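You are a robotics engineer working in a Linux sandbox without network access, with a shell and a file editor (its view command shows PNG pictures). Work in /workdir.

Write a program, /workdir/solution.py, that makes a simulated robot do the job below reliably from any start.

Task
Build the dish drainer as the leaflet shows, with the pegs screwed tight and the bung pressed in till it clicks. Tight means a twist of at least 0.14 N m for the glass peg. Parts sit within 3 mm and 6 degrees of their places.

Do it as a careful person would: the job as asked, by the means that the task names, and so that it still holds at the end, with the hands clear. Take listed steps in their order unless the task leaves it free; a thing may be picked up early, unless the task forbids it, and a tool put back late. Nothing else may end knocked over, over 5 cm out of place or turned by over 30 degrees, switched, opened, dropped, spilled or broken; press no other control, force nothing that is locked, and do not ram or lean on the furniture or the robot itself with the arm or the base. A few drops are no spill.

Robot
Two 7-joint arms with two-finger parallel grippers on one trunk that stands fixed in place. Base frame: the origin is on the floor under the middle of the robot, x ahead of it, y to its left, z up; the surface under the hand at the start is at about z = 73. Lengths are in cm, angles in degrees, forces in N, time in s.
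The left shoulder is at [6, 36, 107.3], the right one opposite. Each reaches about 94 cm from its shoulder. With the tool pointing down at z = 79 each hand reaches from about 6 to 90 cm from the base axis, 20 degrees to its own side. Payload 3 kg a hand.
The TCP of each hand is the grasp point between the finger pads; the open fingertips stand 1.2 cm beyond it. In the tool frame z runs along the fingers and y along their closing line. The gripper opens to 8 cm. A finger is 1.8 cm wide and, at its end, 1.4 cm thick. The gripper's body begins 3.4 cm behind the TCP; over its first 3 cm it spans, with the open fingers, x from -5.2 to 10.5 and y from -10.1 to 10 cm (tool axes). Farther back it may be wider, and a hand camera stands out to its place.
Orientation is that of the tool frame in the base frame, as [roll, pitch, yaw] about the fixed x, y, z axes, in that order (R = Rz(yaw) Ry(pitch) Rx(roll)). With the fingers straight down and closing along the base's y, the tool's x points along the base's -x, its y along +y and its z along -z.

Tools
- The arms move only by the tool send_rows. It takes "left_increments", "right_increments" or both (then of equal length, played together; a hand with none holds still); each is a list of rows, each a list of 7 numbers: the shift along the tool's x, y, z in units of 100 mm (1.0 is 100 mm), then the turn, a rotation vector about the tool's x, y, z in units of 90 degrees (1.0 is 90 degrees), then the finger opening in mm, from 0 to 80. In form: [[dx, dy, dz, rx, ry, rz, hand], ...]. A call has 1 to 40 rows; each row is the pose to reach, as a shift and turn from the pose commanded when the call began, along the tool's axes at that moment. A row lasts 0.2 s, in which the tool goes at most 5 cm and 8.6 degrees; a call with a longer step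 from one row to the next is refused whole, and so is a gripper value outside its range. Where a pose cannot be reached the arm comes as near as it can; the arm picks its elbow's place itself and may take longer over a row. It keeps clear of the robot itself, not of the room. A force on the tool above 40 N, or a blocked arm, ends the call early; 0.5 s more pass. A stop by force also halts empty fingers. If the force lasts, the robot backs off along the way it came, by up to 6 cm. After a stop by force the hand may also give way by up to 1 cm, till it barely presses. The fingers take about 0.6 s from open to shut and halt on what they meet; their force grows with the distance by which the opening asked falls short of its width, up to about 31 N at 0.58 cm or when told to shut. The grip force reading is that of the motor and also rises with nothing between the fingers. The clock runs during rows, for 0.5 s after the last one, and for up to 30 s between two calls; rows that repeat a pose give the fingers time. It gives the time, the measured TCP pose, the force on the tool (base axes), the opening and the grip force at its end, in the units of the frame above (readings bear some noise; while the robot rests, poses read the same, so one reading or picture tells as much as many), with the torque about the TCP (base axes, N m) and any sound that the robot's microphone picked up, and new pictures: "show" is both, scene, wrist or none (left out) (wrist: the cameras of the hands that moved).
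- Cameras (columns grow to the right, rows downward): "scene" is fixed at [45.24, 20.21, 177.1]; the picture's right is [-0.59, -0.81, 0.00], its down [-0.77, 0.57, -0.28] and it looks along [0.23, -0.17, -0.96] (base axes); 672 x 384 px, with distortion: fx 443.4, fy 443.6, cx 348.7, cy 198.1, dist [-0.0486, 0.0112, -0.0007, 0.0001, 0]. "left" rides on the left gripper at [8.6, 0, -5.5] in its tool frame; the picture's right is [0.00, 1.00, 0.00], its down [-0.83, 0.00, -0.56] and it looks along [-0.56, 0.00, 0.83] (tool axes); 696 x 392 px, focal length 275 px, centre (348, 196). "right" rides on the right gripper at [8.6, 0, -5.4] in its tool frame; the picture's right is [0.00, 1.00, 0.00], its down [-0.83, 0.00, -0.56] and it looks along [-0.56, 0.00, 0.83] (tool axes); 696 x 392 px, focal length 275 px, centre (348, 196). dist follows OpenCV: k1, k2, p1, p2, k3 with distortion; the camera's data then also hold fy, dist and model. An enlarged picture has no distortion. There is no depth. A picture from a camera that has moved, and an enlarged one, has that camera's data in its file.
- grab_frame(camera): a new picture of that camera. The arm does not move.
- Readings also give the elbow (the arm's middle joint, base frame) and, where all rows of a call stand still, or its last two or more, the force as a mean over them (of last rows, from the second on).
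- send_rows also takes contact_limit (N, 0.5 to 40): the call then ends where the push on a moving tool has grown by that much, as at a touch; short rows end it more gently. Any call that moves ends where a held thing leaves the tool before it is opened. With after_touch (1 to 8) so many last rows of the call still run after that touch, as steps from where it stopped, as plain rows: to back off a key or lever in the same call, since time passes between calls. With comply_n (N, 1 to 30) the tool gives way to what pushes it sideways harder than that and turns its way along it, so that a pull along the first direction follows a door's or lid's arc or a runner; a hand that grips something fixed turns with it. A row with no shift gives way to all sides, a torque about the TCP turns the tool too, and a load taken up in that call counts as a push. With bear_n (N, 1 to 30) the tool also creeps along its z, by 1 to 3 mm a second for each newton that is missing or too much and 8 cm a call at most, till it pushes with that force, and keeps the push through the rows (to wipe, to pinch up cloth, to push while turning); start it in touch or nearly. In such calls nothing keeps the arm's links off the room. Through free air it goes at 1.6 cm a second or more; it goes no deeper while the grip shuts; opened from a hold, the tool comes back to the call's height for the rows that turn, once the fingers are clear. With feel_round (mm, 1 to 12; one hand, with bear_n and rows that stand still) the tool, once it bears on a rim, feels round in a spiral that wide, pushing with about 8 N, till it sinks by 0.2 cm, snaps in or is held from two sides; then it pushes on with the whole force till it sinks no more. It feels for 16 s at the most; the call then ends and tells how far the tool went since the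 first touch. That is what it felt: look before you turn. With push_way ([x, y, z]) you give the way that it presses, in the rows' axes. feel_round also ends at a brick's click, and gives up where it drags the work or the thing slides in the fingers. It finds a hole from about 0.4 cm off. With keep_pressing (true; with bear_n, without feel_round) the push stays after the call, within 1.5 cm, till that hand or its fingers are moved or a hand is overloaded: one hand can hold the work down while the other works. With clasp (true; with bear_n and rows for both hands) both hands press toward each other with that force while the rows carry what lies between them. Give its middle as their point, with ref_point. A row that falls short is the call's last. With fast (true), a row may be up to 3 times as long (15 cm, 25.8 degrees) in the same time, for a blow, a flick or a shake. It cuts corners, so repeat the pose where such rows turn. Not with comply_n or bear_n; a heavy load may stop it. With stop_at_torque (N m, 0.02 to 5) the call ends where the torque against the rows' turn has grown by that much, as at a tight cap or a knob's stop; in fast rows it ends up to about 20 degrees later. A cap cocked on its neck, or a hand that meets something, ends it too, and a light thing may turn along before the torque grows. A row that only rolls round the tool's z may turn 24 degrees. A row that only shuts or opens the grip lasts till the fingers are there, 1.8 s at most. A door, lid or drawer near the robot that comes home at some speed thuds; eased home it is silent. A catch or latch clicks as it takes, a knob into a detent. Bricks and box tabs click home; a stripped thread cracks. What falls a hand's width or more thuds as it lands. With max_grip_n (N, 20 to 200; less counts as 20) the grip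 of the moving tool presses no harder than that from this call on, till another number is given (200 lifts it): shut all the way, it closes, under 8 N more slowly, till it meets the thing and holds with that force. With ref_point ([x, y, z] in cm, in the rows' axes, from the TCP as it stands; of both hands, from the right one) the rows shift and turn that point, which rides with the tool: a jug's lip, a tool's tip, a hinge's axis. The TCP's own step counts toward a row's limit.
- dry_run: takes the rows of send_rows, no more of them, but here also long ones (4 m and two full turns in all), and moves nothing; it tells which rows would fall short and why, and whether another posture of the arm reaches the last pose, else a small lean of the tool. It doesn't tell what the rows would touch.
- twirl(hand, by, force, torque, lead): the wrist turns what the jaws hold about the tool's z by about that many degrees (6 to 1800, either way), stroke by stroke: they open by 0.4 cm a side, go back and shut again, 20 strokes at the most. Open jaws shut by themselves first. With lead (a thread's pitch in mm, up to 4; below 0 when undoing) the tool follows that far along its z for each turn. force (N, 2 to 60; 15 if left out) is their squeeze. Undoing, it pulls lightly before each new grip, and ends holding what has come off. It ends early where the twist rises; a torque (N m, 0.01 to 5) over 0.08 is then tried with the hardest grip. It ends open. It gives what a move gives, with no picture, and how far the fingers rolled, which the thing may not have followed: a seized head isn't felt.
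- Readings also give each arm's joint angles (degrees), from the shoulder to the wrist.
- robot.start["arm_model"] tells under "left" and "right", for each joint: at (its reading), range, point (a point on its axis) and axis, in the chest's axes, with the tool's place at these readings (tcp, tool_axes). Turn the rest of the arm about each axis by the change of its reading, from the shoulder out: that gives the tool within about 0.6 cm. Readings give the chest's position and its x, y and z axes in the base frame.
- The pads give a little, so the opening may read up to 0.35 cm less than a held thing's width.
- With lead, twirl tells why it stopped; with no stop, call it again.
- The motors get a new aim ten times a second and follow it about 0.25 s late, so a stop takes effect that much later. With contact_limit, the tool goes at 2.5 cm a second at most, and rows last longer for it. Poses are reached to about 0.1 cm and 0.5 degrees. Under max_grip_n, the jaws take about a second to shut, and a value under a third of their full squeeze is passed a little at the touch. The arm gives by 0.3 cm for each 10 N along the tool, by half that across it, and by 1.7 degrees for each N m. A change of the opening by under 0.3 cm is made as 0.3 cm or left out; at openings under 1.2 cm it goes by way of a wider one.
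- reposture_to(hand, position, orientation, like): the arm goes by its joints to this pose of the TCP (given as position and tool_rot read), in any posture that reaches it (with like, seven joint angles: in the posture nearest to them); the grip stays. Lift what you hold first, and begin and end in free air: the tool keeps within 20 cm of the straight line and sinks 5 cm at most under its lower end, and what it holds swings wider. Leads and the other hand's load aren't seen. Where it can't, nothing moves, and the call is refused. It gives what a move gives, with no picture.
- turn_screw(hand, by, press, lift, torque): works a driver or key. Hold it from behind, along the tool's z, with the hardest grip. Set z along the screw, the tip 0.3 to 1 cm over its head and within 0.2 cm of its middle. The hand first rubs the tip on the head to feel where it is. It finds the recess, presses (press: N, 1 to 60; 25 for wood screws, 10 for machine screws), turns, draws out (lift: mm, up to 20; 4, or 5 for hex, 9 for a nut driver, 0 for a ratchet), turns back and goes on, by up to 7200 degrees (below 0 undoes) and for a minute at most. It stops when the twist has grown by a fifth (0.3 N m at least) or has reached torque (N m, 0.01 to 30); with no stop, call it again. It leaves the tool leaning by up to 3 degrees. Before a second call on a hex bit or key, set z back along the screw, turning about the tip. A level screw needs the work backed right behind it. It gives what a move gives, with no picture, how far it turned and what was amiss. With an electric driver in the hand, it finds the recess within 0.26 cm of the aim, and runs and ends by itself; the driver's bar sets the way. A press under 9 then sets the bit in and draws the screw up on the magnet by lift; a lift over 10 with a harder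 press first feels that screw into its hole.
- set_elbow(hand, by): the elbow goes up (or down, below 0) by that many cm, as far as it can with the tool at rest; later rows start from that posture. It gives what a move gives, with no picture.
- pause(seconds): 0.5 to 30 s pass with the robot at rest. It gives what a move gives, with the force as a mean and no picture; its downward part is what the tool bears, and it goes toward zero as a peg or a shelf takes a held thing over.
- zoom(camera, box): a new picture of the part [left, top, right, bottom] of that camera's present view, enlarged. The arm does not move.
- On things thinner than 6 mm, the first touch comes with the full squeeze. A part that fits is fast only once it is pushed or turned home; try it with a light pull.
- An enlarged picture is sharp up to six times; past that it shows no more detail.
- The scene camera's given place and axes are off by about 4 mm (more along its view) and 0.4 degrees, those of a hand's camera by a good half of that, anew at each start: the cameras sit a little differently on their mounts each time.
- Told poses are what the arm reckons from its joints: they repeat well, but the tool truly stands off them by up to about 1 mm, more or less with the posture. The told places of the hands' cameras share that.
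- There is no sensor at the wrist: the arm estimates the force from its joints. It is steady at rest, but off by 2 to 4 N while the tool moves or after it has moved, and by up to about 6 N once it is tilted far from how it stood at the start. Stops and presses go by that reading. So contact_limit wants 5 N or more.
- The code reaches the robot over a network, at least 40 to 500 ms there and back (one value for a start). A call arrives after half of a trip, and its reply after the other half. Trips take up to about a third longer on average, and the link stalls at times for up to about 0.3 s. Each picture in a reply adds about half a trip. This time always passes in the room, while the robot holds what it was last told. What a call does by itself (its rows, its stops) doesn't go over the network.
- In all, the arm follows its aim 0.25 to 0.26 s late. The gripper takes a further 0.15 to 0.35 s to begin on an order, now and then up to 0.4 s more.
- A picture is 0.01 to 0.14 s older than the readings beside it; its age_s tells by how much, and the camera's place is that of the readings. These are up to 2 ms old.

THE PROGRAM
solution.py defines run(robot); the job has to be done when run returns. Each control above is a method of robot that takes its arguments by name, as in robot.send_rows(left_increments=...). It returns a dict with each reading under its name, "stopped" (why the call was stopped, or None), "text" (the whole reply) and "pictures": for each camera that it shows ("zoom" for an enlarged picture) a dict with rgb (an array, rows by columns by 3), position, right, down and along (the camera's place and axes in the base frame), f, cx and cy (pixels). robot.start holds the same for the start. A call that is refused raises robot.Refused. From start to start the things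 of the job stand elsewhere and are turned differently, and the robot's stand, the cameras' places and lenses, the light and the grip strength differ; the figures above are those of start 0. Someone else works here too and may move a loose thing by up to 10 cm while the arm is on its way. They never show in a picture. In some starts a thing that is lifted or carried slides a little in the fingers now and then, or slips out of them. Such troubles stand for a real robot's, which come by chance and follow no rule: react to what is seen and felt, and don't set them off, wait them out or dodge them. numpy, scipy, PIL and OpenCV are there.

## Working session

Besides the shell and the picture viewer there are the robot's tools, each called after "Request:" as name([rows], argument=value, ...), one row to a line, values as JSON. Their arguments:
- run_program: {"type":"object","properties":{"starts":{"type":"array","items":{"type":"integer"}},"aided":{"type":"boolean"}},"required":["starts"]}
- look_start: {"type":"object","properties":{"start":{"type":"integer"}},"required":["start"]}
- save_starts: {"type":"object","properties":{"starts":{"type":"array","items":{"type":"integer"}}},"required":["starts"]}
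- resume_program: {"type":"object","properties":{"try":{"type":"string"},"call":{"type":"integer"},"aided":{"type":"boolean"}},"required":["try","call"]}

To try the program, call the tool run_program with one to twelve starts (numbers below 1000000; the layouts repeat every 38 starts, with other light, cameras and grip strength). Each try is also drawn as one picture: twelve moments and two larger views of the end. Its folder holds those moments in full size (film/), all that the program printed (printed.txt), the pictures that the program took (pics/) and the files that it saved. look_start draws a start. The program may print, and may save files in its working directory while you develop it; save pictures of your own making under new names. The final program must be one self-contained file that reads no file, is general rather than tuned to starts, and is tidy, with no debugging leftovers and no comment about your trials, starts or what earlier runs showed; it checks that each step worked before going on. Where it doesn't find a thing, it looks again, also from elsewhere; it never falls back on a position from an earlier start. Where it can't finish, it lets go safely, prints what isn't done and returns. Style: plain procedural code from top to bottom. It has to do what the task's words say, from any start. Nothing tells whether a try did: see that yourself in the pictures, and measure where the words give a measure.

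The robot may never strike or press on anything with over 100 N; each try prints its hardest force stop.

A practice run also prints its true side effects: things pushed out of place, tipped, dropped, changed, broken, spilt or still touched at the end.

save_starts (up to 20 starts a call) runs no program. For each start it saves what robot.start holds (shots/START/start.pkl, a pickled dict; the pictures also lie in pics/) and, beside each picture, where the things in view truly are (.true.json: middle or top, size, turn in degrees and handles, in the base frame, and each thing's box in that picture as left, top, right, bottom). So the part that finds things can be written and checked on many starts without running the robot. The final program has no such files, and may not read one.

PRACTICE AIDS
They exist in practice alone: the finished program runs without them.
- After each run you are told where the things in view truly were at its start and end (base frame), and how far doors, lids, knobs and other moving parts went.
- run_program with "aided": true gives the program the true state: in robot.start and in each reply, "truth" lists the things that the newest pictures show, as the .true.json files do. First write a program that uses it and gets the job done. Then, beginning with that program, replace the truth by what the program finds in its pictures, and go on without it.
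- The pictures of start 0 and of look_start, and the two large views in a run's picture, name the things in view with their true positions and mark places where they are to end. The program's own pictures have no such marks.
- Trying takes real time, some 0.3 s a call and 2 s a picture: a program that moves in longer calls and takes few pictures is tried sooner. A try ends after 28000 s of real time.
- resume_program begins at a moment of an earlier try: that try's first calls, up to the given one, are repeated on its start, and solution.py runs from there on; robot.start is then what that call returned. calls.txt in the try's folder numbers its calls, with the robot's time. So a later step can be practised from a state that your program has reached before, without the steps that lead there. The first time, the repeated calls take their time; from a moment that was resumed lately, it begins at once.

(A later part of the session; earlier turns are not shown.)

```bash
cd /workdir && cat t70.py && python3 t70.py 2>&1 | tail -80; cat ed.py; cat src/80_run.py; cat src/30_motion.py
```

```text
import glob,re,collections,numpy as np
W=collections.defaultdict(list)
for f in sorted(glob.glob('runs/01[69]_*/log.txt')+glob.glob('runs/02[13]_*/log.txt')):
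    L=open(f).read().split('\n')
    for i,l in enumerate(L):
        m=re.search(r'#\d+ take (\w+) (\w+) q',l)
        if m:
            rows=[x for x in L[i+1:i+6] if re.search(r'#\d+ +[lr] \d',x)]
            if len(rows)>=3 and 'contact=8' in rows[1]:
                W[m[1]].append((float(re.search(r' w ([\d.]+)',rows[2])[1]),f[5:-8]))
for k,v in W.items():
    c=collections.Counter(round(w*20)/20 for w,_ in v); print(k,sorted(c.items()))
print([x for x in W['bung'] if x[0]>2.33])
print('in place bung after a release without click:')
for f in sorted(glob.glob('runs/01[69]_*/log.txt')+glob.glob('runs/02[013]_*/log.txt')):
    L=[l for l in open(f) if re.search('in place bung|pressed home|insert pushed|STEP 1[01]|snap',l)]
    out=[];on=False
    for l in L:
        if 'STEP 10' in l: on=True; continue
        if 'STEP 11' in l: break
        if on: out.append('SNAP' if 'snap' in l else re.sub(r' +',' ',' '.join(l.split()[2:])).replace('in place bung ','').replace('insert pushed short','p'))
    if out and 'SNAP' not in out[:1]: print(f[5:-8],' | '.join(out)[:330])
rail [(0.0, 2), (1.95, 2), (2.15, 47), (2.2, 90), (3.6, 1)]
peg [(1.7, 10), (1.75, 229), (1.8, 35)]
hoop [(0.45, 174), (0.5, 66)]
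bung [(0.0, 1), (2.05, 6), (2.15, 38), (2.2, 26), (2.25, 3), (2.4, 1), (2.5, 1), (2.55, 2)]
holder [(0.3, 1), (5.55, 31), (5.6, 32), (7.2, 1)]
divider [(4.75, 3), (4.8, 43)]
[(2.53, '023_start208'), (2.51, '023_start208'), (2.55, '023_start208'), (2.38, '023_start209')]
in place bung after a release without click:
016_start11 p 0.21 0 | q0.91 [-0.01 0.03 -0.39 -0.11 -0.24 0. ] | SNAP | pressed home short 0.06 1
016_start13 p 0.46 0 | q0.76 [-0.02 0.01 -0.16 -0.06 -0.23 -0.01] | SNAP | pressed home short 0.18 1
016_start14 p 0.58 0 | q0.78 [ 0.01 0.05 0.11 -0.24 0.15 -0. ] | SNAP | pressed home short 0.07 1
016_start18 p 0.74 0 | p 0.70 0 | p 0.77 0 | q0.52 [ 0.01 0.03 0.28 -0.32 0.11 0. ] | SNAP | pressed home short 0.11 1
016_start6 p 0.68 0 | p 0.66 0 | p 0.63 0 | q0.75 [-0. 0. 0.21 -0.11 -0.44 0.01] | SNAP | pressed home short 0.09 1
019_start21 p 0.35 0 | q0.30 [-0.01 0.04 -0.6 -0.33 -0.21 -0. ] | q0.69 [-0.01 -0.07 -0.06 0.56 0.03 -0. ] | q0.84 [-0.02 0.01 -0.14 0.01 -0.18 0.01] | q0.80 [-0.04 0. -0.51 -0.27 -0.44 -0.02] | SNAP | pressed home short 0.03 1
019_start22 p 0.39 0 | q0.61 [-0. 0.05 0.15 -0.6 0.14 0.02] | SNAP | pressed home short 0.05 1
019_start28 p 0.54 0 | q0.60 [ 0.03 0. 0.05 -0.04 0.23 -0. ] | SNAP | pressed home short 0.14 1
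019_start29 p 0.49 0 | q0.92 [-0.01 -0.02 -0.06 0.14 -0.48 -0.01] | SNAP | pressed home short 0.09 1
020_start115 p 0.57 0 | q0.53 [0.01 0.02 0.26 0.06 0.24 0.03] | SNAP | pressed home short 0.04 1
020_start116 p 0.36 0 | q0.90 [-0.01 -0.07 -0.22 0.45 -0.42 0.01] | SNAP | pressed home short 0.05 1
020_start119 p 0.46 0 | q0.86 [-0. 0.07 -0.13 -0.47 -0.34 -0.01] | SNAP | pressed home short 0.05 1
020_start120 p 0.55 0 | q0.89 [-0.01 -0.02 -0.06 0.02 -0.56 0. ] | SNAP | pressed home short 0.05 1
020_start123 p 0.50 0 | q0.30 [ 0.04 0.02 -0.13 -0.14 0.28 -0. ] | q0.31 [ 0. -0.02 -0.04 0.15 -0.09 0. ] | q0.41 [-0.06 0.05 0.12 -0.38 -0.37 -0.01] | q0.36 [ 0.04 0.04 -0.14 -0.37 0.23 -0.02] | SNAP | p 0.13 1 | q0.42 [-0.01 0. 0.17 0. -0.05 0. ] | q0.76 [-0. 0.08 0.2 -0.59 0.2 -0. ] | q0.88 [-0. 0.01 0.22 -0.24 0.25 -0. ] | q0.77 [ 0.06 0
020_start125 p 0.53 0 | q0.88 [-0. -0.06 -0.02 0.23 -0.34 -0.02] | SNAP | pressed home short 0.05 1
020_start128 p 0.72 0 | p 0.68 0 | p 0.68 0 | q0.24 [-0. -0. -0.11 -0.02 -0.1 -0. ] | q0.22 [-0. -0. -0.06 0.07 -0.05 0.01] | q0.20 [-0.02 -0.01 0.74 0.03 -0.15 0.01] | q0.22 [ 0.03 0.01 0.34 -0.04 0.33 0. ]
021_start154 p 0.63 0 | q0.46 [-0. -0.13 0.11 1.18 -0.06 -0. ] | q0.71 [-0.01 -0.06 0.18 0.45 -0.06 -0. ] | q0.79 [-0.01 -0.01 0.43 0.22 -0.23 -0. ] | q0.49 [-0.12 -0.09 0.34 0.82 -0.99 0.01] | SNAP | p -0.05 1 | q0.76 [ 0.01 -0.01 0.07 0.03 0.06 0.01]
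021_start156 p 0.48 0 | q0.20 [ 0. -0.05 -0.09 0.35 -0.07 0.01] | q0.78 [-0.01 -0.05 -0.02 0.28 -0.03 0. ] | q0.74 [-0.06 0.05 0.19 -0.39 -0.41 -0.01] | q0.13 [-0.04 -0.03 -0.02 0.28 -0.37 0. ] | SNAP | pressed home short 0.08 1
021_start157 p 0.40 0 | q0.81 [-0.01 0.02 -0.23 -0.17 -0.12 -0. ] | SNAP | pressed home short 0.15 1
021_start160 p 0.62 0 | q0.78 [-0. -0.01 0.21 0.27 -0.23 0.01] | SNAP | pressed home short 0.09 1
021_start164 p 0.21 0 | q0.83 [-0.01 -0.01 -0.34 0.04 0.02 0. ] | SNAP | pressed home short 0.10 1
021_start166 p 0.05 0 | q0.63 [-0.01 -0.02 -0.53 0.1 -0.1 -0.01] | SNAP | pressed home short 0.13 1
021_start167 p 0.71 0 | p 0.71 0 | p 0.73 0 | q0.47 [-0.03 0.06 0.31 -0.56 -0.2 -0.01] | q0.45 [ 0.02 0.03 0.1 -0.29 0.25 0.01] | q0.69 [-0.01 0.02 0.5 -0.35 0.11 -0.02] | q0.68 [ 0.07 0.09 0.48 -0.73 0.33 -0.02] | SNAP | p -0.10 1 | q0.90 [-0.01 -0.06 -0.11 0.49 -0.29 0. ]
021_start174 p 0.22 0 | q0.91 [-0.01 -0.01 -0.34 0.04 -0.74 0. ] | SNAP | pressed home short -0.00 1
023_start191 p 0.25 0 | q0.92 [-0.01 -0.03 -0.25 0.1 -0.19 0. ] | SNAP | pressed home short 0.05 1
023_start196 p 0.19 0 | q0.76 [-0.01 -0.01 -0.38 0.05 -0.55 0.01] | SNAP | pressed home short 0.05 1
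023_start197 p 0.68 0 | SNAP | p -0.19 1
023_start203 p 0.40 0 | q0.79 [-0.02 0.01 -0.15 -0.13 -0.17 -0.01] | SNAP | pressed home short 0.10 1
023_start208 p 1.22 0 | p 1.21 0 | p 1.20 0 | q0.54 [-0.07 0. 0.39 -0.04 -0.85 0.02] | q0.52 [ 0. 0.01 -0.02 -0.08 -0.09 0. ] | q0.70 [-0.06 0.04 0.34 -0.46 -0.63 -0.02] | q0.76 [ 0.04 0.07 0.39 -0.67 -0.12 -0.01] | p 0.66 0 | p 0.64 0 | q0.25 [ 0.01 0.01 0.19 -0.06 0.08 -0.01] | q0.48 [-0.04 0.02 -0.28 -0.06 -0.25 -0.01] | q0.31 [-0.06 -0.0
023_start209 p 0.76 0 | p 0.45 0 | q0.70 [-0. -0.06 -0.09 0.45 -0.07 -0.02] | SNAP | pressed home short 0.05 1
def sub(f,*pairs):
    t=open('/workdir/src/'+f.replace('.py','')+'.py').read()
    for a,b in zip(pairs[::2],pairs[1::2]):
        assert a in t,(f,a); t=t.replace(a,b)
    open('/workdir/src/'+f.replace('.py','')+'.py','w').write(t)
def cut(f,a,b,new):
    """replace from the first a up to the next b (None: the end)"""
    t=open('/workdir/src/'+f.replace('.py','')+'.py').read(); i=t.index(a); j=len(t) if b is None else t.index(b,i+1)
    open('/workdir/src/'+f.replace('.py','')+'.py','w').write(t[:i]+new+t[j:])


def leaflet_steps():
    """The leaflet's steps: each part's kind and its pose in the base's frame as it is put in."""
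    middle = np.mean(STUD_Y)
    return ([("rail", shift(x, middle, BOSS_TOP) @ turn("z", 90)) for x in (STUD_X, -STUD_X)]
            + [("peg", shift(x, y, RAIL_TOP + THREAD)) for x in (STUD_X, -STUD_X) for y in STUD_Y]
            + [("hoop", shift(0, middle + y, RAIL_TOP - FITS["hoop"][0])) for y in HOOP_HOLES]
            + [("bung", shift(*DRAIN[:2], DRAIN[2] - FITS["bung"][0])), ("holder", shift(*FRAME, TRAY_FLOOR)),
               ("divider", shift(*FRAME, TRAY_FLOOR + 0.4) @ turn("z", 90))])


def build(to_do):
    """Works the steps off the list. Returns what stopped it, or None."""
    if not get_ready():
        return "the base was not found"
    checkpoint("ready")  # dbg
    draw_nearer()
    while to_do:
        kind, goal = to_do[0]
        if not install(kind, goal):
            return f"the next {kind} could not be found or fitted"
        to_do.pop(0)
        if kind == "hoop":
            hoops_upright()
        note("STEP", 13 - len(to_do), kind); checkpoint("s%d" % (13 - len(to_do)))  # dbg
    return None if hoops_upright() else "a hoop still leans"


def clear_hands():
    for hand in HANDS:
        if holding(hand):
            put_back(hand)
        park(hand)


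def run(robot):
    wake(robot)
    to_do = leaflet_steps()
    try:
        trouble = build(to_do)
    except Exception as error:  # be it a refused call or anything else, the hands have to let go safely
        note(traceback.format_exc())  # dbg
        trouble = repr(error)
    if trouble:
        print(f"Not finished: {trouble}. Still to fit: {', '.join(kind for kind, _ in to_do) or 'nothing'}.")
    else:
        print("The dish drainer is built.")
    clear_hands()


# ---------------------------------------------------------------- moving

UPPER_ARM, FOREARM, ELBOW_ROOM = 32.66, 39.28, 13
# where a hand waits: ahead of the robot, aside of the board's middle, above it
PARK = {"left": np.array([53, 48, 29]), "right": np.array([53, -43, 29])}


def side_of(hand):
    return 1 if hand == "left" else -1


def other(hand):
    return HANDS[hand == "left"]


def reading(hand, name):
    return np.array(S["reply"][hand + "_" + name])


def tool(hand):
    T = shift(*reading(hand, "position"))
    T[:3, :3] = Rotation.from_euler("xyz", reading(hand, "tool_rot"), degrees=True).as_matrix()
    return T


def facing(position, yaw=0, lean=0):
    """A tool pose; with lean above 0 the fingers point away from the camera's side."""
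    return shift(*position) @ turn("z", yaw) @ turn("y", -lean) @ DOWN


def raised(T, by):
    return shift(0, 0, by) @ T


def posture(hand, T):
    """The arm, elbow up, at tool poses T: the wrist from the shoulder, the forearm's direction, the wrist's
    bend, and its roll from the middle of its range."""
    z = T[..., :3, 2]
    flange = T[..., :3, 3] - 20.7 * z - S["shoulder"][hand]
    forearm = flange
    for _ in range(3):
        outward = unit(forearm - z * np.sum(forearm * z, -1, keepdims=True))
        wrist = flange - 8.8 * outward
        span = np.linalg.norm(wrist, axis=-1)
        dip = np.arccos(np.clip((span ** 2 + FOREARM ** 2 - UPPER_ARM ** 2) / (2 * span * FOREARM), -1, 1))
        slope = (np.arcsin(wrist[..., 2] / span) - dip - np.radians(12.1))[..., None]
        forearm = unit(wrist * (1, 1, 0)) * np.cos(slope) + UP * np.sin(slope)
    bend = np.degrees(np.arccos(np.clip(np.sum(forearm * z, -1), -1, 1)))
    bend *= np.sign(np.sum(outward * np.cross(np.cross(forearm, UP), z), -1))
    roll = np.degrees(np.arctan2(-np.sum(outward * T[..., :3, 1], -1), -np.sum(outward * T[..., :3, 0], -1)))
    return wrist, forearm, bend, wrap(roll + 45 * side_of(hand))


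def off_wall(y):
    return y - S["board"][1, 3] - WALL_Y


def elbow_at(hand, T):
    """At tool poses T: how far the elbow swings out, to the side from which the tool leans, and its y."""
    wrist = posture(hand, T)[0]
    span = np.linalg.norm(wrist, axis=-1)
    sideways = np.sum(T[..., :3, 2] * np.cross(UP, unit(wrist * (1, 1, 0))), -1)
    along = (span ** 2 + UPPER_ARM ** 2 - FOREARM ** 2) / (2 * span)
    swing = np.sqrt(np.maximum(UPPER_ARM ** 2 - along ** 2, 0)) * sideways
    return swing, S["shoulder"][hand][1] + (along * wrist[..., 1] - swing * wrist[..., 0]) / span


def strain(hand, T):
    """What it costs the arm to hold the tool at T; infinite where it can't."""
    wrist, _, bend, roll = posture(hand, T)
    span = np.linalg.norm(wrist, axis=-1)
    swing, elbow_y = elbow_at(hand, T)
    cost = (np.maximum(span - 68, 0) ** 2 / 3 + np.maximum(30 - bend, 0) / 8 + np.abs(swing) / 10
            + np.abs(roll - 45 * side_of(hand)) / 200 + np.maximum(np.abs(roll) - 125, 0) / 15)
    fine = (span < 71.2) & (span > 28) & (bend > 12) & (np.abs(roll) < 148) & (off_wall(elbow_y) > ELBOW_ROOM + 2)
    for back in (0, 20.7):  # it keeps off the other hand's waiting place
        fine &= side_of(hand) * (T[..., 1, 3] - back * T[..., 1, 2] - S["board"][1, 3] - PARK[other(hand)][1]) > 22
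    return np.where(fine, cost, np.inf)


def lean_and_yaw(hand, T):
    """Splits a tool pose into its lean, as a rotation vector, and its yaw within the wrist's range."""
    lean = unit(np.cross(-UP, T[:3, 2])) * angle(-UP, T[:3, 2])
    yaw = heading((inv(nudge(np.r_[0, 0, 0, lean])) @ T @ DOWN)[:3, 0])
    about = heading(T[:3, 3] - S["shoulder"][hand]) + posture(hand, T)[3] - 45 * side_of(hand)
    return np.r_[T[:3, 3], lean, about + wrap(yaw - about)]


def line(hand, start, end, step=4.0, swing=7.0):
    """Evenly spaced tool poses after `start`, up to `end`."""
    a, b = lean_and_yaw(hand, start), lean_and_yaw(hand, end)
    d = b - a
    n = int(max(np.linalg.norm(d[:3]) / step, (np.linalg.norm(d[3:6]) + abs(d[6])) / swing)) + 1
    return [nudge(x[:6]) @ turn("z", x[6]) @ DOWN for x in a + np.arange(1, n + 1)[:, None] * d / n]


def send(hand, poses, opening=None, **options):
    """Plays tool poses as rows. Returns whether the call ran to its end."""
    if opening is not None:
        S["opening"][hand] = opening
    start = tool(hand)
    while poses:
        rows = [as_six(inv(start) @ T) for T in poses[:40]]
        rows = list(itertools.takewhile(lambda x: np.linalg.norm(x[3:]) < 160, rows))
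        increments = [list(x / (10, 10, 10, 90, 90, 90)) + [10 * S["opening"][hand]] for x in rows]
        S["reply"] = S["robot"].send_rows(**{hand + "_increments": increments}, **options)
        S["clicks"] += "heard: snap" in S["reply"]["text"]
        start, poses = poses[len(rows) - 1], poses[len(rows):]
        told(hand, len(rows), options, start)  # dbg
        if S["reply"]["stopped"]:
            return False
    return True


def move(hand, T, opening=None, step=4.0, **options):
    return send(hand, line(hand, tool(hand), T, step), opening, **options)


def grip(hand, opening):
    send(hand, [tool(hand)], opening)
    return float(reading(hand, "width"))


def ease(hand):
    """Takes the weight off what the hand presses on."""
    if not S["reply"]["stopped"]:
        move(hand, raised(tool(hand), 0.04 * max(reading(hand, "contact_force")[2] - 2, 0)))


def push(hand, force, depth):
    """Goes straight down, by about that depth at the most, till it meets that force."""
    move(hand, raised(tool(hand), -depth - 0.05 * force - 0.2), step=0.12, contact_limit=force)
    ease(hand)


def tuck(hand):
    """Raises an elbow that has wandered out to one side."""
    left, elbow = np.cross(UP, unit(posture(hand, tool(hand))[0] * (1, 1, 0))), reading(hand, "elbow")
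    if abs((elbow - S["shoulder"][hand]) @ left) > (4 if off_wall(elbow[1]) > ELBOW_ROOM + 5 else 2):
        S["reply"] = S["robot"].set_elbow(hand=hand, by=20)
        told(hand, 0, "set_elbow", tool(hand))  # dbg


def sweep(hand, poses, opening, fast):
    """Plays the poses of a long way, in stretches so short that the elbow can't wander to the wall meanwhile."""
    while poses:
        tuck(hand)
        ahead = elbow_at(hand, np.array([tool(hand)] + poses))[1]
        ahead += min(reading(hand, "elbow")[1] - ahead[0], 0) - (1.6 if fast else 0.8) * np.arange(len(ahead))
        count = max(np.argmax(np.r_[off_wall(ahead[1:]) < ELBOW_ROOM, True]), 1)
        if not send(hand, poses[:count], opening, fast=fast):
            return False
        poses = poses[count:]
    return True
```

```bash
cd /workdir && cat src/10_head.py src/15_parts.py src/50_plan.py
```

```text
"""Builds the dish drainer: rails, pegs, hoops, bung, cutlery holder, divider.

Lengths are in cm, angles in degrees, poses are 4 x 4 matrices in the robot's base frame.
"""
import itertools
import re

import cv2
import numpy as np
from scipy.spatial.transform import Rotation

HANDS = ("left", "right")
UP = np.array([0.0, 0.0, 1.0])
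S = {}  # the robot, its last readings and what is known of the things on the table


# ---------------------------------------------------------------- poses

def turn(axis, degrees):
    T = np.eye(4)
    axis = np.eye(3)["xyz".index(axis)] if isinstance(axis, str) else axis
    T[:3, :3] = Rotation.from_rotvec(np.radians(degrees) * axis).as_matrix()
    return T


def shift(x, y, z):
    T = np.eye(4)
    T[:3, 3] = x, y, z
    return T


def inv(T):
    out = np.eye(4)
    out[:3, :3] = T[:3, :3].T
    out[:3, 3] = -T[:3, :3].T @ T[:3, 3]
    return out


def carry(T, points):
    return np.asarray(points, float) @ T[:3, :3].T + T[:3, 3]


def nudge(x):
    """The pose of a shift x[:3] and a rotation vector x[3:]."""
    T = shift(*x[:3])
    T[:3, :3] = Rotation.from_rotvec(np.radians(x[3:6])).as_matrix()
    return T


def as_six(T):
    return np.r_[T[:3, 3], Rotation.from_matrix(T[:3, :3]).as_rotvec(degrees=True)]


def unit(v):
    return v / (np.linalg.norm(v, axis=-1, keepdims=True) + 1e-12)


def angle(a, b):
    return np.degrees(np.arccos(np.clip(unit(a) @ unit(b), -1, 1)))


def heading(v):
    return np.degrees(np.arctan2(v[1], v[0]))


def wrap(degrees):
    return (degrees + 180) % 360 - 180


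DOWN = turn("y", 180)  # the tool pointing down, its camera on the robot's side


# ---------------------------------------------------------------- shapes, as convex sets of corners

def block(xs, ys, zs):
    return np.array(list(itertools.product(xs, ys, zs)), float)


def circle(radius, z, n=32):
    a = np.linspace(0, 2 * np.pi, n, endpoint=False)
    return np.c_[radius * np.cos(a), radius * np.sin(a), np.full(n, z)]


def lathe(*profile):
    return np.vstack([circle(radius, z) for radius, z in profile])


def rounded(half_x, half_y, radius, z):
    a = np.radians(np.add.outer([0, 90, 180, 270], np.linspace(0, 90, 6)))
    x = np.array([[1], [-1], [-1], [1]]) * (half_x - radius) + radius * np.cos(a)
    y = np.array([[1], [1], [-1], [-1]]) * (half_y - radius) + radius * np.sin(a)
    return np.c_[x.ravel(), y.ravel(), np.full(x.size, z)]




# ---------------------------------------------------------------- the kit
# A part's frame has z up as it is fitted, and its origin in the middle of its underside. The base's frame
# has x toward the leaflet and y toward the hoops; its origin lies on the parts board. The board's frame is
# where the base stood at first.

BOARD_THICKNESS, TRAY_FLOOR = 1.0, 0.6
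STUD_X, STUD_Y, STUD_TOP, BOSS_TOP = 5.5, (-6.8, 13.8), 4.5, 1.6
RAIL_TOP = BOSS_TOP + 2.0
HOOP_HOLES = (-6.4, -3.2, 0.0, 3.2, 6.4)
DRAIN = (-5.8, -12.2, 1.57)
FRAME = (2.82, -11.98)
BOARD = block((-14, 16), (-38, 38), (-BOARD_THICKNESS, 0))
TABLE = block((-43, 38), (-60, 60), (-BOARD_THICKNESS,))
WALL_Y = -63.0

DRAIN_RIM = (circle(0.72, DRAIN[2]) + (DRAIN[0], DRAIN[1], 0), UP, "hole")
FRAME_RIM = (rounded(4.33, 2.92, 0.01, 1.75) + (*FRAME, 0), UP, "hole")
BASE = {"pieces": [(np.vstack([rounded(9.5, 16.0, 1.38, z) for z in (0.53, 1.73)]), "white")], "rims": [DRAIN_RIM]}


def walls(x, y, half_x, half_y, thickness, top):
    xs, ys = x + np.array([-half_x, half_x]), y + np.array([-half_y, half_y])
    return ([block((a, a - np.sign(a - x) * thickness), ys, (0, top)) for a in xs]
            + [block(xs, (b, b - np.sign(b - y) * thickness), (0, top)) for b in ys])


TRAY = block((-9.5, 9.5), (-16, 16), (0, TRAY_FLOOR))
ON_BASE = (
    walls(0, 0, 9.5, 16.0, 0.5, 1.75) + walls(*FRAME, 4.65, 3.25, 0.3, 1.75)
    + [lathe((1.3, 0), (1.3, DRAIN[2])) + (DRAIN[0], DRAIN[1], 0)]
    + [lathe((radius, 0), (radius, top)) + (x, y, 0) for x in (STUD_X, -STUD_X) for y in STUD_Y
       for radius, top in ((0.9, BOSS_TOP), (0.3, STUD_TOP))])
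STANDS = [block((x - 1.0, x + 1.0), (19.5, 36.5), (0, 2.0)) for x in (2.5, 13.5)] + [
    block((-8.3, -6.3), (19.8, 25.8), (0, 2.6))]
SLOTS = {"hoop": [shift(8, 21.6 + 3.2 * k, 0.5) for k in range(5)], "divider": [shift(-7.3, 22.8, 0) @ turn("z", 90)]}
ON_BOARD = (
    STANDS + [lathe((1.3, 0), (1.3, 0.9)) + (12.8, -33.5, 0)]
    # the pins on which the pegs stand
    + [lathe((0.2, 0), (0.2, 0.6)) + (-10.5 + 5.8 * k, -33.5, 0) for k in range(4)]
    # the leaflet, which leans back, and the wall
    + [block((x, 40), (-22, 22), (0, 1.55 * (x - 17.5))) for x in np.arange(18.3, 36)]
    + [block((-70, 60), (WALL_Y - 20, WALL_Y + 1), (0, 45))])


def hoop_pieces(half=5.5, height=8.23, bend=2.0, rod=0.285):
    path = [(half, 0.0, 0.0)] + [(half - bend + bend * np.cos(a), height - bend + bend * np.sin(a), a)
                                 for a in np.radians(np.linspace(0, 90, 5))]
    path += [(-x, z, np.pi - a) for x, z, a in path[::-1]]
    ring = circle(rod, 0, 12)
    rings = [np.c_[x + ring[:, 0] * np.cos(a), ring[:, 1], z + ring[:, 0] * np.sin(a)] for x, z, a in path]
    return [(np.vstack(rings[i:i + 2]), "dark") for i in range(len(rings) - 1)]


def rail_holes():
    top = [(circle(0.32, 2.0) + (x, 0, 0), UP, "hole") for x in HOOP_HOLES + (-10.3, 10.3)]
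    return top + [(circle(0.32, 0.0) + (x, 0, 0), -UP, "hole") for x in (-10.3, 10.3)]


# rests: the turns from upright in which the part stays put; twins: how many turns about z look alike
UPRIGHT, FLIPPED = np.eye(4), turn("x", 180)
KIT = {
    "rail": {"count": 2, "twins": 2, "rests": [UPRIGHT, turn("x", 90), FLIPPED, turn("y", -90)], "rims": rail_holes(),
             "pieces": [(block((-11.5, 11.5), (-1.1, 1.1), (0, 2.0)), "wood")]},
    "peg": {"count": 4, "twins": 24, "rests": [UPRIGHT, turn("y", 90)],
            "rims": [(circle(0.8, 8.6), UP, "crease")],
            "pieces": [(lathe((0.8, 0), (0.9, 0.9), (0.9, 7.2)), "wood"),
                       (lathe((0.92, 7.2), (0.92, 8.3), (0.8, 8.6)), "mint")]},
    "hoop": {"count": 5, "twins": 2, "rests": [UPRIGHT, turn("x", 90)], "pieces": hoop_pieces()},
    "bung": {"count": 1, "twins": 24, "rests": [UPRIGHT, turn("y", 90), FLIPPED],
             "rims": [(circle(1.04, 2.2), UP, "crease"), (circle(0.58, 0), -UP, "crease")],
             "pieces": [(lathe((0.58, 0), (0.69, 0.12), (0.69, 0.8)), "orange"),
                        (lathe((1.2, 0.8), (1.2, 2.0), (1.04, 2.2)), "orange")]},
    "holder": {"count": 1, "twins": 2, "rests": [UPRIGHT, turn("x", 90), turn("y", 90), FLIPPED],
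               "rims": [(rounded(3.89, 2.54, 0.38, 8.95), UP, "hole")],
               "pieces": [(np.vstack([rounded(4.17, 2.8, 0.62, z) for z in (0, 8.95)]), "green")],
               "shell": walls(0, 0, 4.17, 2.8, 0.5, 8.95) + [block((-4, 4), (-2.6, 2.6), (0, 0.4))]},
    "divider": {"count": 1, "twins": 2, "rests": [UPRIGHT, turn("x", 90), turn("y", 90)],
                "pieces": [(block((-2.45, 2.45), (-0.2, 0.2), (0, 10.4)), "pale")]},
}

# places on a finger's pad, as x and z in the tool's frame; with TIP the fingertips go down till they touch
PAD = [(0, 0.3), (0, 0.6), (0, 0.95), (0.45, 0.6), (-0.45, 0.6), (0.45, 0.9), (-0.45, 0.9), (0.7, 1.05), (-0.7, 1.05)]
TIP = [(0, 1.1)]

# Where a part may be gripped: the point between the pads, the closing line, the part's width there, the fingers'
# opening, their widest slant about the closing line, the places on the pad that may serve, and the grip's cost.
X, Y, Z = turn("z", 90), np.eye(4), turn("x", 90)  # closing lines, as the turns that bring the part's y onto them
HOLDS = {
    "rail": ([((s, 0, 1.2), Y, 2.2, 3.6, 38, PAD[:2], (s / 3.5) ** 2) for s in np.arange(-9, 9.1, 1.5)]
             + [((s, 0, 1.0), closing, width, width + 1.4, 180, PAD[:3], 6 + s / 2)
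                for s in (0, 10) for closing, width in ((Y, 2.2), (Z, 2.0))]),
    "peg": [((0, 0, z), Y, 1.8, 3.2, 90, PAD[:3], cost) for z, cost in ((7.2, 0), (4.3, 4), (1.8, 6))],
    "hoop": ([((s, 0, 8.23), Y, 0.57, opening, 38, PAD[:1], s ** 2 / 2 + cost)
              for s in (-2, -1, 0, 1, 2) for opening, cost in ((2.0, 0), (1.3, 2))]
             + [((s, 0, 8.23), turn("x", roll), 0.57, 1.6, 30, TIP, 3 + abs(s))
                for s in (-3, -1.5, 0, 1.5, 3) for roll in range(0, 136, 15)]
             + [((s * 4.91, 0, 7.64), turn("y", -45 * s) @ X, 0.57, 1.6, 135, TIP, 7) for s in (-1, 1)]
             + [((s * 5.5, 0, z), X, 0.57, 1.6, 135, TIP, 8) for s in (-1, 1) for z in (1.2, 3.3, 5.4)]),
    "bung": [((0, 0, 1.4), Y, 2.4, 3.6, 180, PAD[:7], 0), ((0, 0, 1.4), Y, 2.4, 3.0, 135, PAD, 4),
             ((0, 0, 1.1), Z, 2.2, 3.4, 0, PAD[:3], 1)],
    "holder": ([((s, 0, 8.1), Y, 5.6, 7.2, 90, PAD[:2], abs(s) / 2) for s in (-3, -1.5, 0, 1.5, 3)]
               + [((s, 0, 0.9), Y, 5.6, 7.2, 180, PAD[:1], 3) for s in (-3, 0, 3)]
               + [((s, y, 8.1), X, 0.3, 2.0, 53, PAD[:1], 4) for s in (-4.06, 4.06) for y in (-1.0, 1.0)]),
    "divider": ([((0, 0, 9.9), X, 4.9, 6.3, 90, PAD[:7], 0)]
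                + [((s, 0, 9.8), Y, 0.4, 2.0, 53, PAD[:2], 4 + abs(s) / 2) for s in (-1.5, 0, 1.5)]
                + [((0, 0, z), X, 4.9, 6.3, 90, TIP, 3 + abs(z - 5.2) / 2) for z in (1.2, 5.2, 9.2)]),
}


def corners_of(kind):
    return np.vstack([corners for corners, _ in KIT[kind]["pieces"]])


def middle_of(kind):
    return (corners_of(kind).min(0) + corners_of(kind).max(0)) / 2


def pieces_of(part):
    return [carry(part["pose"], corners) for corners, _ in KIT[part["kind"]]["pieces"]]


def centre_of(part):
    return carry(part["pose"], middle_of(part["kind"]))


def resting(kind, rest, x, y, level):
    """The pose of a part that lies turned by `rest` on that level, with its middle over (x, y)."""
    T = rest @ shift(*-middle_of(kind))
    return shift(x, y, level - carry(T, corners_of(kind))[:, 2].min()) @ T


# ---------------------------------------------------------------- choosing hands and grips

BACK = shift(0, 0, -3.0)  # the last stretch, along the fingers


def meets_body(points):
    """Whether any of these points of the tool's frame is at, or behind, the hand's body."""
    x, y, z = points.T
    return any(np.any((x > xs[0] - 0.3) & (x < xs[1] + 0.3) & (np.abs(y) < ys[1] + 0.3) & (z < zs[1] + 0.4))
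               for xs, ys, zs in HAND_BOXES)


def grips_of(kind):
    """The tool poses, in the part's frame, at which the hand's body keeps clear of it; their spans, costs and points.

    A span is the part's width, the fingers' opening, and how much deeper they go if nothing stops them."""
    if kind not in S["grips"]:
        grips, points = [], filling(kind)
        flips = (0,) if KIT[kind]["twins"] > 2 else (0, 180)
        for point, closing, width, opening, widest, on_pad, cost in HOLDS[kind]:
            for slant, flip, (x, z) in itertools.product(np.arange(-172.5, 181, 7.5), flips, on_pad):
                G = shift(*point) @ closing @ facing((0, 0, 0), flip, slant) @ shift(-x, 0, -z)
                if abs(slant) <= widest and not meets_body(carry(inv(G), points)):
                    span = (width, opening, 0.35 * (on_pad is TIP))
                    grips.append((G, span, cost + min(abs(slant), 60) / 25 + 2 * np.hypot(x, z - 0.3), point))
        S["grips"][kind] = [np.array(column) for column in zip(*grips)]
    return S["grips"][kind]


def access(kind, pose, heights, skew=0):
    """For each hand and grip, the cost of holding the part at this pose, and the best tool pose for it.

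    With a skew the fingers come turned about the vertical, and turn the part as they shut."""
    grips, spans, _, points = grips_of(kind)
    poses = pose @ twins_of(kind)
    tools = turn("z", skew) @ poses[None] @ grips[:, None]
    pivots = np.einsum("tij,gj->gti", poses[:, :3, :3], points) + poses[:, :3, 3]
    tools[..., :3, 3] += pivots - carry(turn("z", skew), pivots)
    costs = np.full((2,) + tools.shape[:2], np.inf)
    for h, hand in enumerate(HANDS):
        steep = (tools[..., 2, 2] < -0.45) & (np.abs(tools[..., 2, 1]) < 0.5)
        T = tools[steep]
        costs[h][steep] = (strain(hand, T) + 0.3 * np.minimum(strain(hand, raised(T @ BACK, 6)), 10)
                           + (np.arccos(np.clip(-T[:, 2, 2], -1, 1)) / 0.6) ** 2)
        for opening in set(spans[:, 1]):
            pick = np.isfinite(costs[h]) & (spans[:, 1:2] == opening)
            if pick.any():
                free = np.minimum(*[room(hand, T, hand_points(opening), heights)
                                    for T in (tools[pick], tools[pick] @ BACK)])
                costs[h][pick] += np.where(free < 0.08, np.inf, 3 * np.maximum(0.5 - free, 0))
    best = costs.argmin(2)
    return costs.min(2), tools[np.arange(len(grips)), best]


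def lay_bys(part, heights):
    """Free poses in which the part can be set down between two grips."""
    kind = part["kind"]
    rests = {"rail": KIT["rail"]["rests"][:1 if part["pose"][2, 2] > 0.7 else 4],  # to roll it, it is stood on end
             "peg": KIT["peg"]["rests"][:1 if part["pose"][2, 2] > 0.7 else 2], "holder": KIT["holder"]["rests"][:3],
             "bung": [turn("y", tilt) for tilt in (0, 10, 90, 105)]}.get(kind, [])  # a tilted bung settles by itself
    level = S["board"][2, 3] - BOARD_THICKNESS
    near, far = (cv2.dilate(heights, np.ones((size, size), np.uint8)) for size in (13, 81))
    spots = [(-21, -8), (-21, 8), (-20, 0), (-20, -16), (-20, 16), (-28, -8), (-28, 8)]
    spots = sorted((carry(S["board"], (x, y, 0)) for x, y in spots), key=lambda spot: level_at(far, spot) > level + 5)
    poses = []
    if kind == "divider" and abs(part["pose"][2, 2]) < 0.7:  # with its top over the board's edge it can be taken aslant
        flat = [S["board"] @ resting(kind, turn("y", -90) @ turn("z", 90), -11.6, y, 0) for y in (-20, -27, 30, 35)]
        return [T for T in flat if headroom(heights, carry(T, filling(kind))) > -0.05]
    for rest in rests:
        upright = rest[2, 2] > 0.999
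        for yaw in range(0, 360, 45) if not upright else (0,) if KIT[kind]["twins"] > 2 else (0, 60, 90, 120):
            here = [resting(kind, turn("z", yaw) @ rest, x, y, level) for x, y, _ in spots]
            free = [T for T in here if level_at(near, carry(T, filling(kind))).max() < level + 0.05]
            poses += free if upright else free[:2]
    return poses


def route(part, goal, heights, detours=True):
    """The first leg of the best way to bring the part to the goal (None: to any lay-by), or None if there is none.

    A leg has the hand, the part's width, the tool poses at which it is taken and left, and the whole way's cost."""
    kind = part["kind"]
    grips, spans, grip_costs, _ = grips_of(kind)
    most = {"bung": 40, "hoop": 20}.get(kind, 0)
    for skew in sorted(range(-most, most + 1, 10), key=abs):
        places, options = [part["pose"]], [access(kind, part["pose"], heights, skew)]
        if np.isfinite(options[0][0]).any():
            break
    else:
        return None
    if goal is not None:  # a peg is turned by the wrist, a hoop is set in with its bar deep between the pads
        unfit = {"peg": np.abs(grips[:, 2, 2]) < 0.999,
                 "hoop": (spans[:, 2] > 0) & (goal[2, 2] > 0.999)}.get(kind, False)
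        cost, tools = access(kind, goal, heights)
        places.append(goal)
        options.append((cost + np.where(unfit, np.inf, grip_costs), tools))
    if goal is None or (detours and (skew or np.min(options[0][0] + options[1][0] + grip_costs) > 5)):
        places += lay_bys(part, heights)
        options += [access(kind, pose, heights) for pose in places[len(options):]]
    costs = np.array([cost + 3 * (k > 1 and 0.1 < abs(places[k][2, 2]) < 0.99) for k, (cost, _) in enumerate(options)])
    legs = np.array([np.min(cost + costs + grip_costs, axis=(1, 2)) for cost in costs]) + 4
    if skew and goal is not None and goal[2, 2] > 0.999:
        legs[0, 1] = np.inf
    to_go = np.where(np.arange(len(places)) == 1, 0, np.inf) if goal is not None else np.zeros(len(places))
    for _ in range(3):
        to_go = np.minimum(to_go, np.min(legs + to_go, axis=1))
    if len(places) < 2 or not np.isfinite(legs[0, 1:] + to_go[1:]).any():
        return None
    k = 1 + np.argmin(legs[0, 1:] + to_go[1:])
    h, g = np.unravel_index(np.argmin(costs[0] + costs[k] + grip_costs), costs[0].shape)
    return {"hand": HANDS[h], "grip": grips[g], "span": spans[g] + (0.007 * abs(skew), 0, 0),
            "take": options[0][1][h, g], "leave": options[k][1][h, g],
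            "last": goal is not None and k == 1, "cost": legs[0, k] + to_go[k]}
```

```bash
cd /workdir && grep -n "STEP\|leg \|take \|in hand\|insert\|in place\|pressed\|LOST\|inspect\|locate\|drag" runs/023_start208/log.txt | awk '/STEP 10/{f=1} f' | cut -c1-210 | head -90
```

```text
425:888.6 #260 STEP 10 hoop
435:898.7 #267 leg bung right 20.8 True [ 74.71 -47.46  75.02  37.17   1.77  -0.    89.  ] [ 61.14 -19.98  76.37  45.62  25.99  -0.   -60.33]
442:921.0 #273 take bung right q0.87 [-0.06 -0.01 -0.    0.06 -0.12  0.  ] [ 74.67 -45.87  74.08]
454:937.6 #284 in hand bung q0.58 [-0.06  0.   -0.09 -0.    0.27 -0.  ]
463:942.1 #288 insert bung short 1.24 of 0.8
465:945.0 #289 insert pushed short 1.22 0
468:951.3 #291 insert wiggled short 1.25
469:951.3 #291 insert bung short 1.25 of 0.8
471:954.4 #292 insert pushed short 1.21 0
474:960.8 #294 insert wiggled short 1.38
475:960.8 #294 insert bung short 1.38 of 0.8
477:964.0 #295 insert pushed short 1.20 0
482:967.2 #298 in place bung q0.54 [-0.07  0.    0.39 -0.04 -0.85  0.02]
492:977.7 #306 in place bung q0.52 [ 0.    0.01 -0.02 -0.08 -0.09  0.  ]
493:977.7 #306 in place bung q0.70 [-0.06  0.04  0.34 -0.46 -0.63 -0.02]
494:977.7 #306 in place bung q0.76 [ 0.04  0.07  0.39 -0.67 -0.12 -0.01]
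510:997.7 #319 leg bung left 9.0 True [  60.91  -19.32   77.24    5.53   -5.07    0.   -132.55] [  60.79  -19.42   76.47    5.3    -5.31    0.   -135.03]
513:1017.8 #321 leg bung left 9.0 True [  60.91  -19.32   77.24    5.53   -5.07    0.   -132.55] [  60.79  -19.42   76.47    5.3    -5.31    0.   -135.03]
516:1032.6 #323 take bung left q0.53 [ 0.15 -0.2  -0.    0.02  0.01  0.02] [ 60.91 -19.54  75.54]
523:1041.0 #329 in hand bung q0.57 [ 0.03 -0.    0.12 -0.01 -0.2   0.  ]
530:1044.4 #331 insert bung short 0.91 of 0.8
532:1048.7 #332 insert pushed short 0.66 0
535:1055.0 #334 insert wiggled short 0.64
536:1055.0 #334 insert bung short 0.64 of 0.8
538:1058.8 #335 insert pushed short 0.64 0
543:1062.8 #338 in place bung q0.25 [ 0.01  0.01  0.19 -0.06  0.08 -0.01]
553:1072.7 #346 in place bung q0.48 [-0.04  0.02 -0.28 -0.06 -0.25 -0.01]
554:1072.7 #346 in place bung q0.31 [-0.06 -0.06 -0.01  0.6  -0.32  0.01]
555:1072.7 #346 in place bung q0.43 [-0.01 -0.03 -0.08  0.38  0.03 -0.01]
572:1094.8 #360 leg bung left 11.1 True [  60.72  -19.75   77.36   10.99  -16.66    0.   -136.82] [ 60.77 -19.79  77.13   0.    -0.     0.   -59.74]
577:1115.8 #364 take bung left q0.51 [-0.14  0.03  0.06 -0.35 -0.06 -0.94] [ 61.24 -19.36  75.15]
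584:1126.2 #370 in hand bung q0.59 [-0.02  0.01 -0.09 -0.02 -0.33  0.01]
591:1130.3 #372 insert bung short 0.46 of 0.8
593:1134.2 #373 insert pushed short 0.35 0
598:1137.3 #376 in place bung q0.49 [-0.01 -0.03 -0.35  0.14 -0.04 -0.01]
610:1148.8 #386 in place bung q0.26 [-0.02 -0.04 -0.2   0.22 -0.09  0.  ]
611:1148.8 #386 in place bung q0.55 [-0.02 -0.01 -0.26  0.11 -0.16  0.01]
612:1148.8 #386 in place bung q0.50 [-0.   -0.01 -0.3   0.17  0.09 -0.01]
629:1171.4 #400 leg bung right 10.9 True [ 61.01 -20.13  77.45  14.98   0.51  -0.    46.66] [ 61.04 -20.03  77.13   6.45   3.82  -0.   -59.39]
632:1186.8 #402 take bung right q0.58 [-0.02 -0.01  0.01 -0.08  0.21  0.55] [ 61.1  -19.4   75.23]
640:1198.5 #409 in hand bung q0.41 [-0.06  0.02 -0.09 -0.08 -0.24  0.  ]
646:1202.4 #411 insert bung short 0.41 of 0.8
648:1205.6 #412 insert pushed short 0.35 0
653:1208.1 #415 in place bung q0.40 [-0.01  0.02 -0.33 -0.09 -0.12 -0.  ]
663:1218.0 #423 in place bung q0.29 [-0.01  0.02 -0.55 -0.18 -0.07  0.01]
664:1218.0 #423 in place bung q0.35 [-0.05  0.04  0.15 -0.29 -0.5  -0.  ]
665:1218.0 #423 in place bung q0.37 [ 0.01  0.01 -0.05 -0.21  0.09 -0.01]
681:1238.0 #436 leg bung right 28.4 False [ 61.21 -20.23  77.38   7.2    1.35  -0.    51.16] [ 45.43 -14.25  75.15 -22.5    0.     0.    90.  ]
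684:1254.2 #438 take bung right q0.88 [-0.    0.01  0.01  0.45 -0.   -0.23] [ 60.64 -20.68  75.9 ]
691:1264.0 #444 in hand bung q0.93 [-0.02 -0.   -0.09  0.01  0.3   0.  ]
703:1278.3 #454 leg bung left 24.1 False [ 45.55 -14.52  74.63  -0.04   3.53   0.    -0.2 ] [ 45.43 -14.48  74.75  -0.    -0.     0.     0.  ]
707:1299.1 #457 take bung left q1.00 [-0.01  0.07  0.04 -0.02  0.02 -0.  ] [ 45.44 -15.58  74.04]
714:1306.4 #463 in hand bung q0.89 [-0.06 -0.   -0.11  0.01 -0.16 -0.02]
728:1322.2 #474 leg bung right 19.0 True [ 45.46 -13.71  74.88 -52.52  -3.87   0.    89.08] [ 61.57 -20.76  76.63  32.27  19.1   -0.   120.62]
731:1338.0 #476 take bung right q1.00 [-0.   -0.06 -0.05 -0.   -0.09  0.  ] [ 45.62 -15.6   73.99]
739:1349.8 #483 in hand bung q1.00 [-0.02 -0.01 -0.09  0.06  0.17 -0.01]
749:1364.3 #489 in hand bung q0.95 [ 0.02 -0.01 -0.01  0.03  0.17  0.  ]
754:1367.7 #491 insert bung short 0.73 of 0.8
756:1370.9 #492 insert pushed short 0.54 0
761:1374.0 #495 in place bung q0.88 [-0.01  0.01 -0.11 -0.17 -0.61  0.01]
768:1387.3 #501 pressed home short 0.11 1
770:1389.0 #502 STEP 11 bung
772:1389.0 #502 leg holder left 10.3 False [ 55.22  26.01  82.35   3.02   6.86  -0.   -23.78] [46.49  9.52 81.35  0.    7.5  -0.   -0.  ]
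778:1396.4 #507 take holder left q0.98 [-0.09  0.02 -0.01 -0.16  0.13  0.43] [55.26 25.97 73.94]
786:1406.1 #514 in hand holder q0.85 [-0.03  0.02 -0.05  0.11 -0.75  0.03]
791:1413.3 #518 leg holder right 5.3 True [46.45  9.52 81.35 -0.   -0.    0.   -0.  ] [ 69.87 -19.66  82.99   0.    -0.     0.     0.98]
795:1418.2 #521 take holder right q0.92 [-0.07 -0.   -0.01  0.34  0.33 -0.34] [46.53  9.52 72.94]
802:1429.4 #527 in hand holder q0.83 [ 0.07 -0.03 -0.05  0.12 -0.14  0.22]
807:1433.0 #529 insert corner dipped 0.34
810:1437.0 #531 insert corner dipped 1.03
813:1440.1 #533 insert holder short 0.03 of 1.15
818:1443.2 #536 in place holder q0.89 [ 0.01  0.   -0.05 -0.3  -0.44  0.22]
819:1443.2 #536 STEP 12 holder
821:1443.2 #536 leg divider right 4.5 True [59.13 16.31 84.15 -0.    0.    0.    0.07] [ 69.79 -19.49  85.18   0.    -0.     0.     0.93]
824:1446.6 #538 take divider right q0.88 [-0.01 -0.1  -0.03 -0.15 -0.13 -0.02] [59.23 16.3  73.93]
831:1458.0 #544 in hand divider q0.87 [-0.01 -0.02  0.03  0.21  1.03 -0.06]
840:1469.8 #548 insert divider short -0.08 of 8.6
845:1472.9 #551 in place divider q1.00 [-0.01  0.   -0.13 -0.09 -0.28  0.04]
846:1472.9 #551 STEP 13 divider
853:1478.8 #555 in place hoop q0.98 [-0.   -0.    0.14  4.86 -0.03 -0.01]
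854:1478.8 #555 in place hoop q0.98 [-0.    0.    0.01 -4.77 -0.02  0.02]
855:1478.8 #555 in place hoop q0.93 [-0.   -0.01  0.07  4.92  0.01  0.02]
856:1478.8 #555 in place hoop q0.95 [-0.    0.   -0.05 -4.9   0.    0.09]
857:1478.8 #555 in place hoop q1.00 [ 0.    0.    0.06  0.2  -0.02  0.03]
889:1531.4 #585 in place hoop q0.96 [-0.   -0.01  0.15  4.81 -0.04 -0.  ]
890:1531.4 #585 in place hoop q1.00 [-0.   -0.01  0.05  0.52  0.03  0.09]
891:1531.4 #585 in place hoop q0.96 [ 0.    0.01 -0.03 -0.41  0.08  0.03]
892:1531.4 #585 in place hoop q0.98 [-0.   -0.01  0.1   0.41 -0.02  0.03]
893:1531.4 #585 in place hoop q1.00 [ 0.   -0.    0.08  0.22  0.03  0.01]
903:1544.6 #593 in place hoop q1.00 [-0.01  0.01  0.12 -0.38 -0.05  0.02]
```

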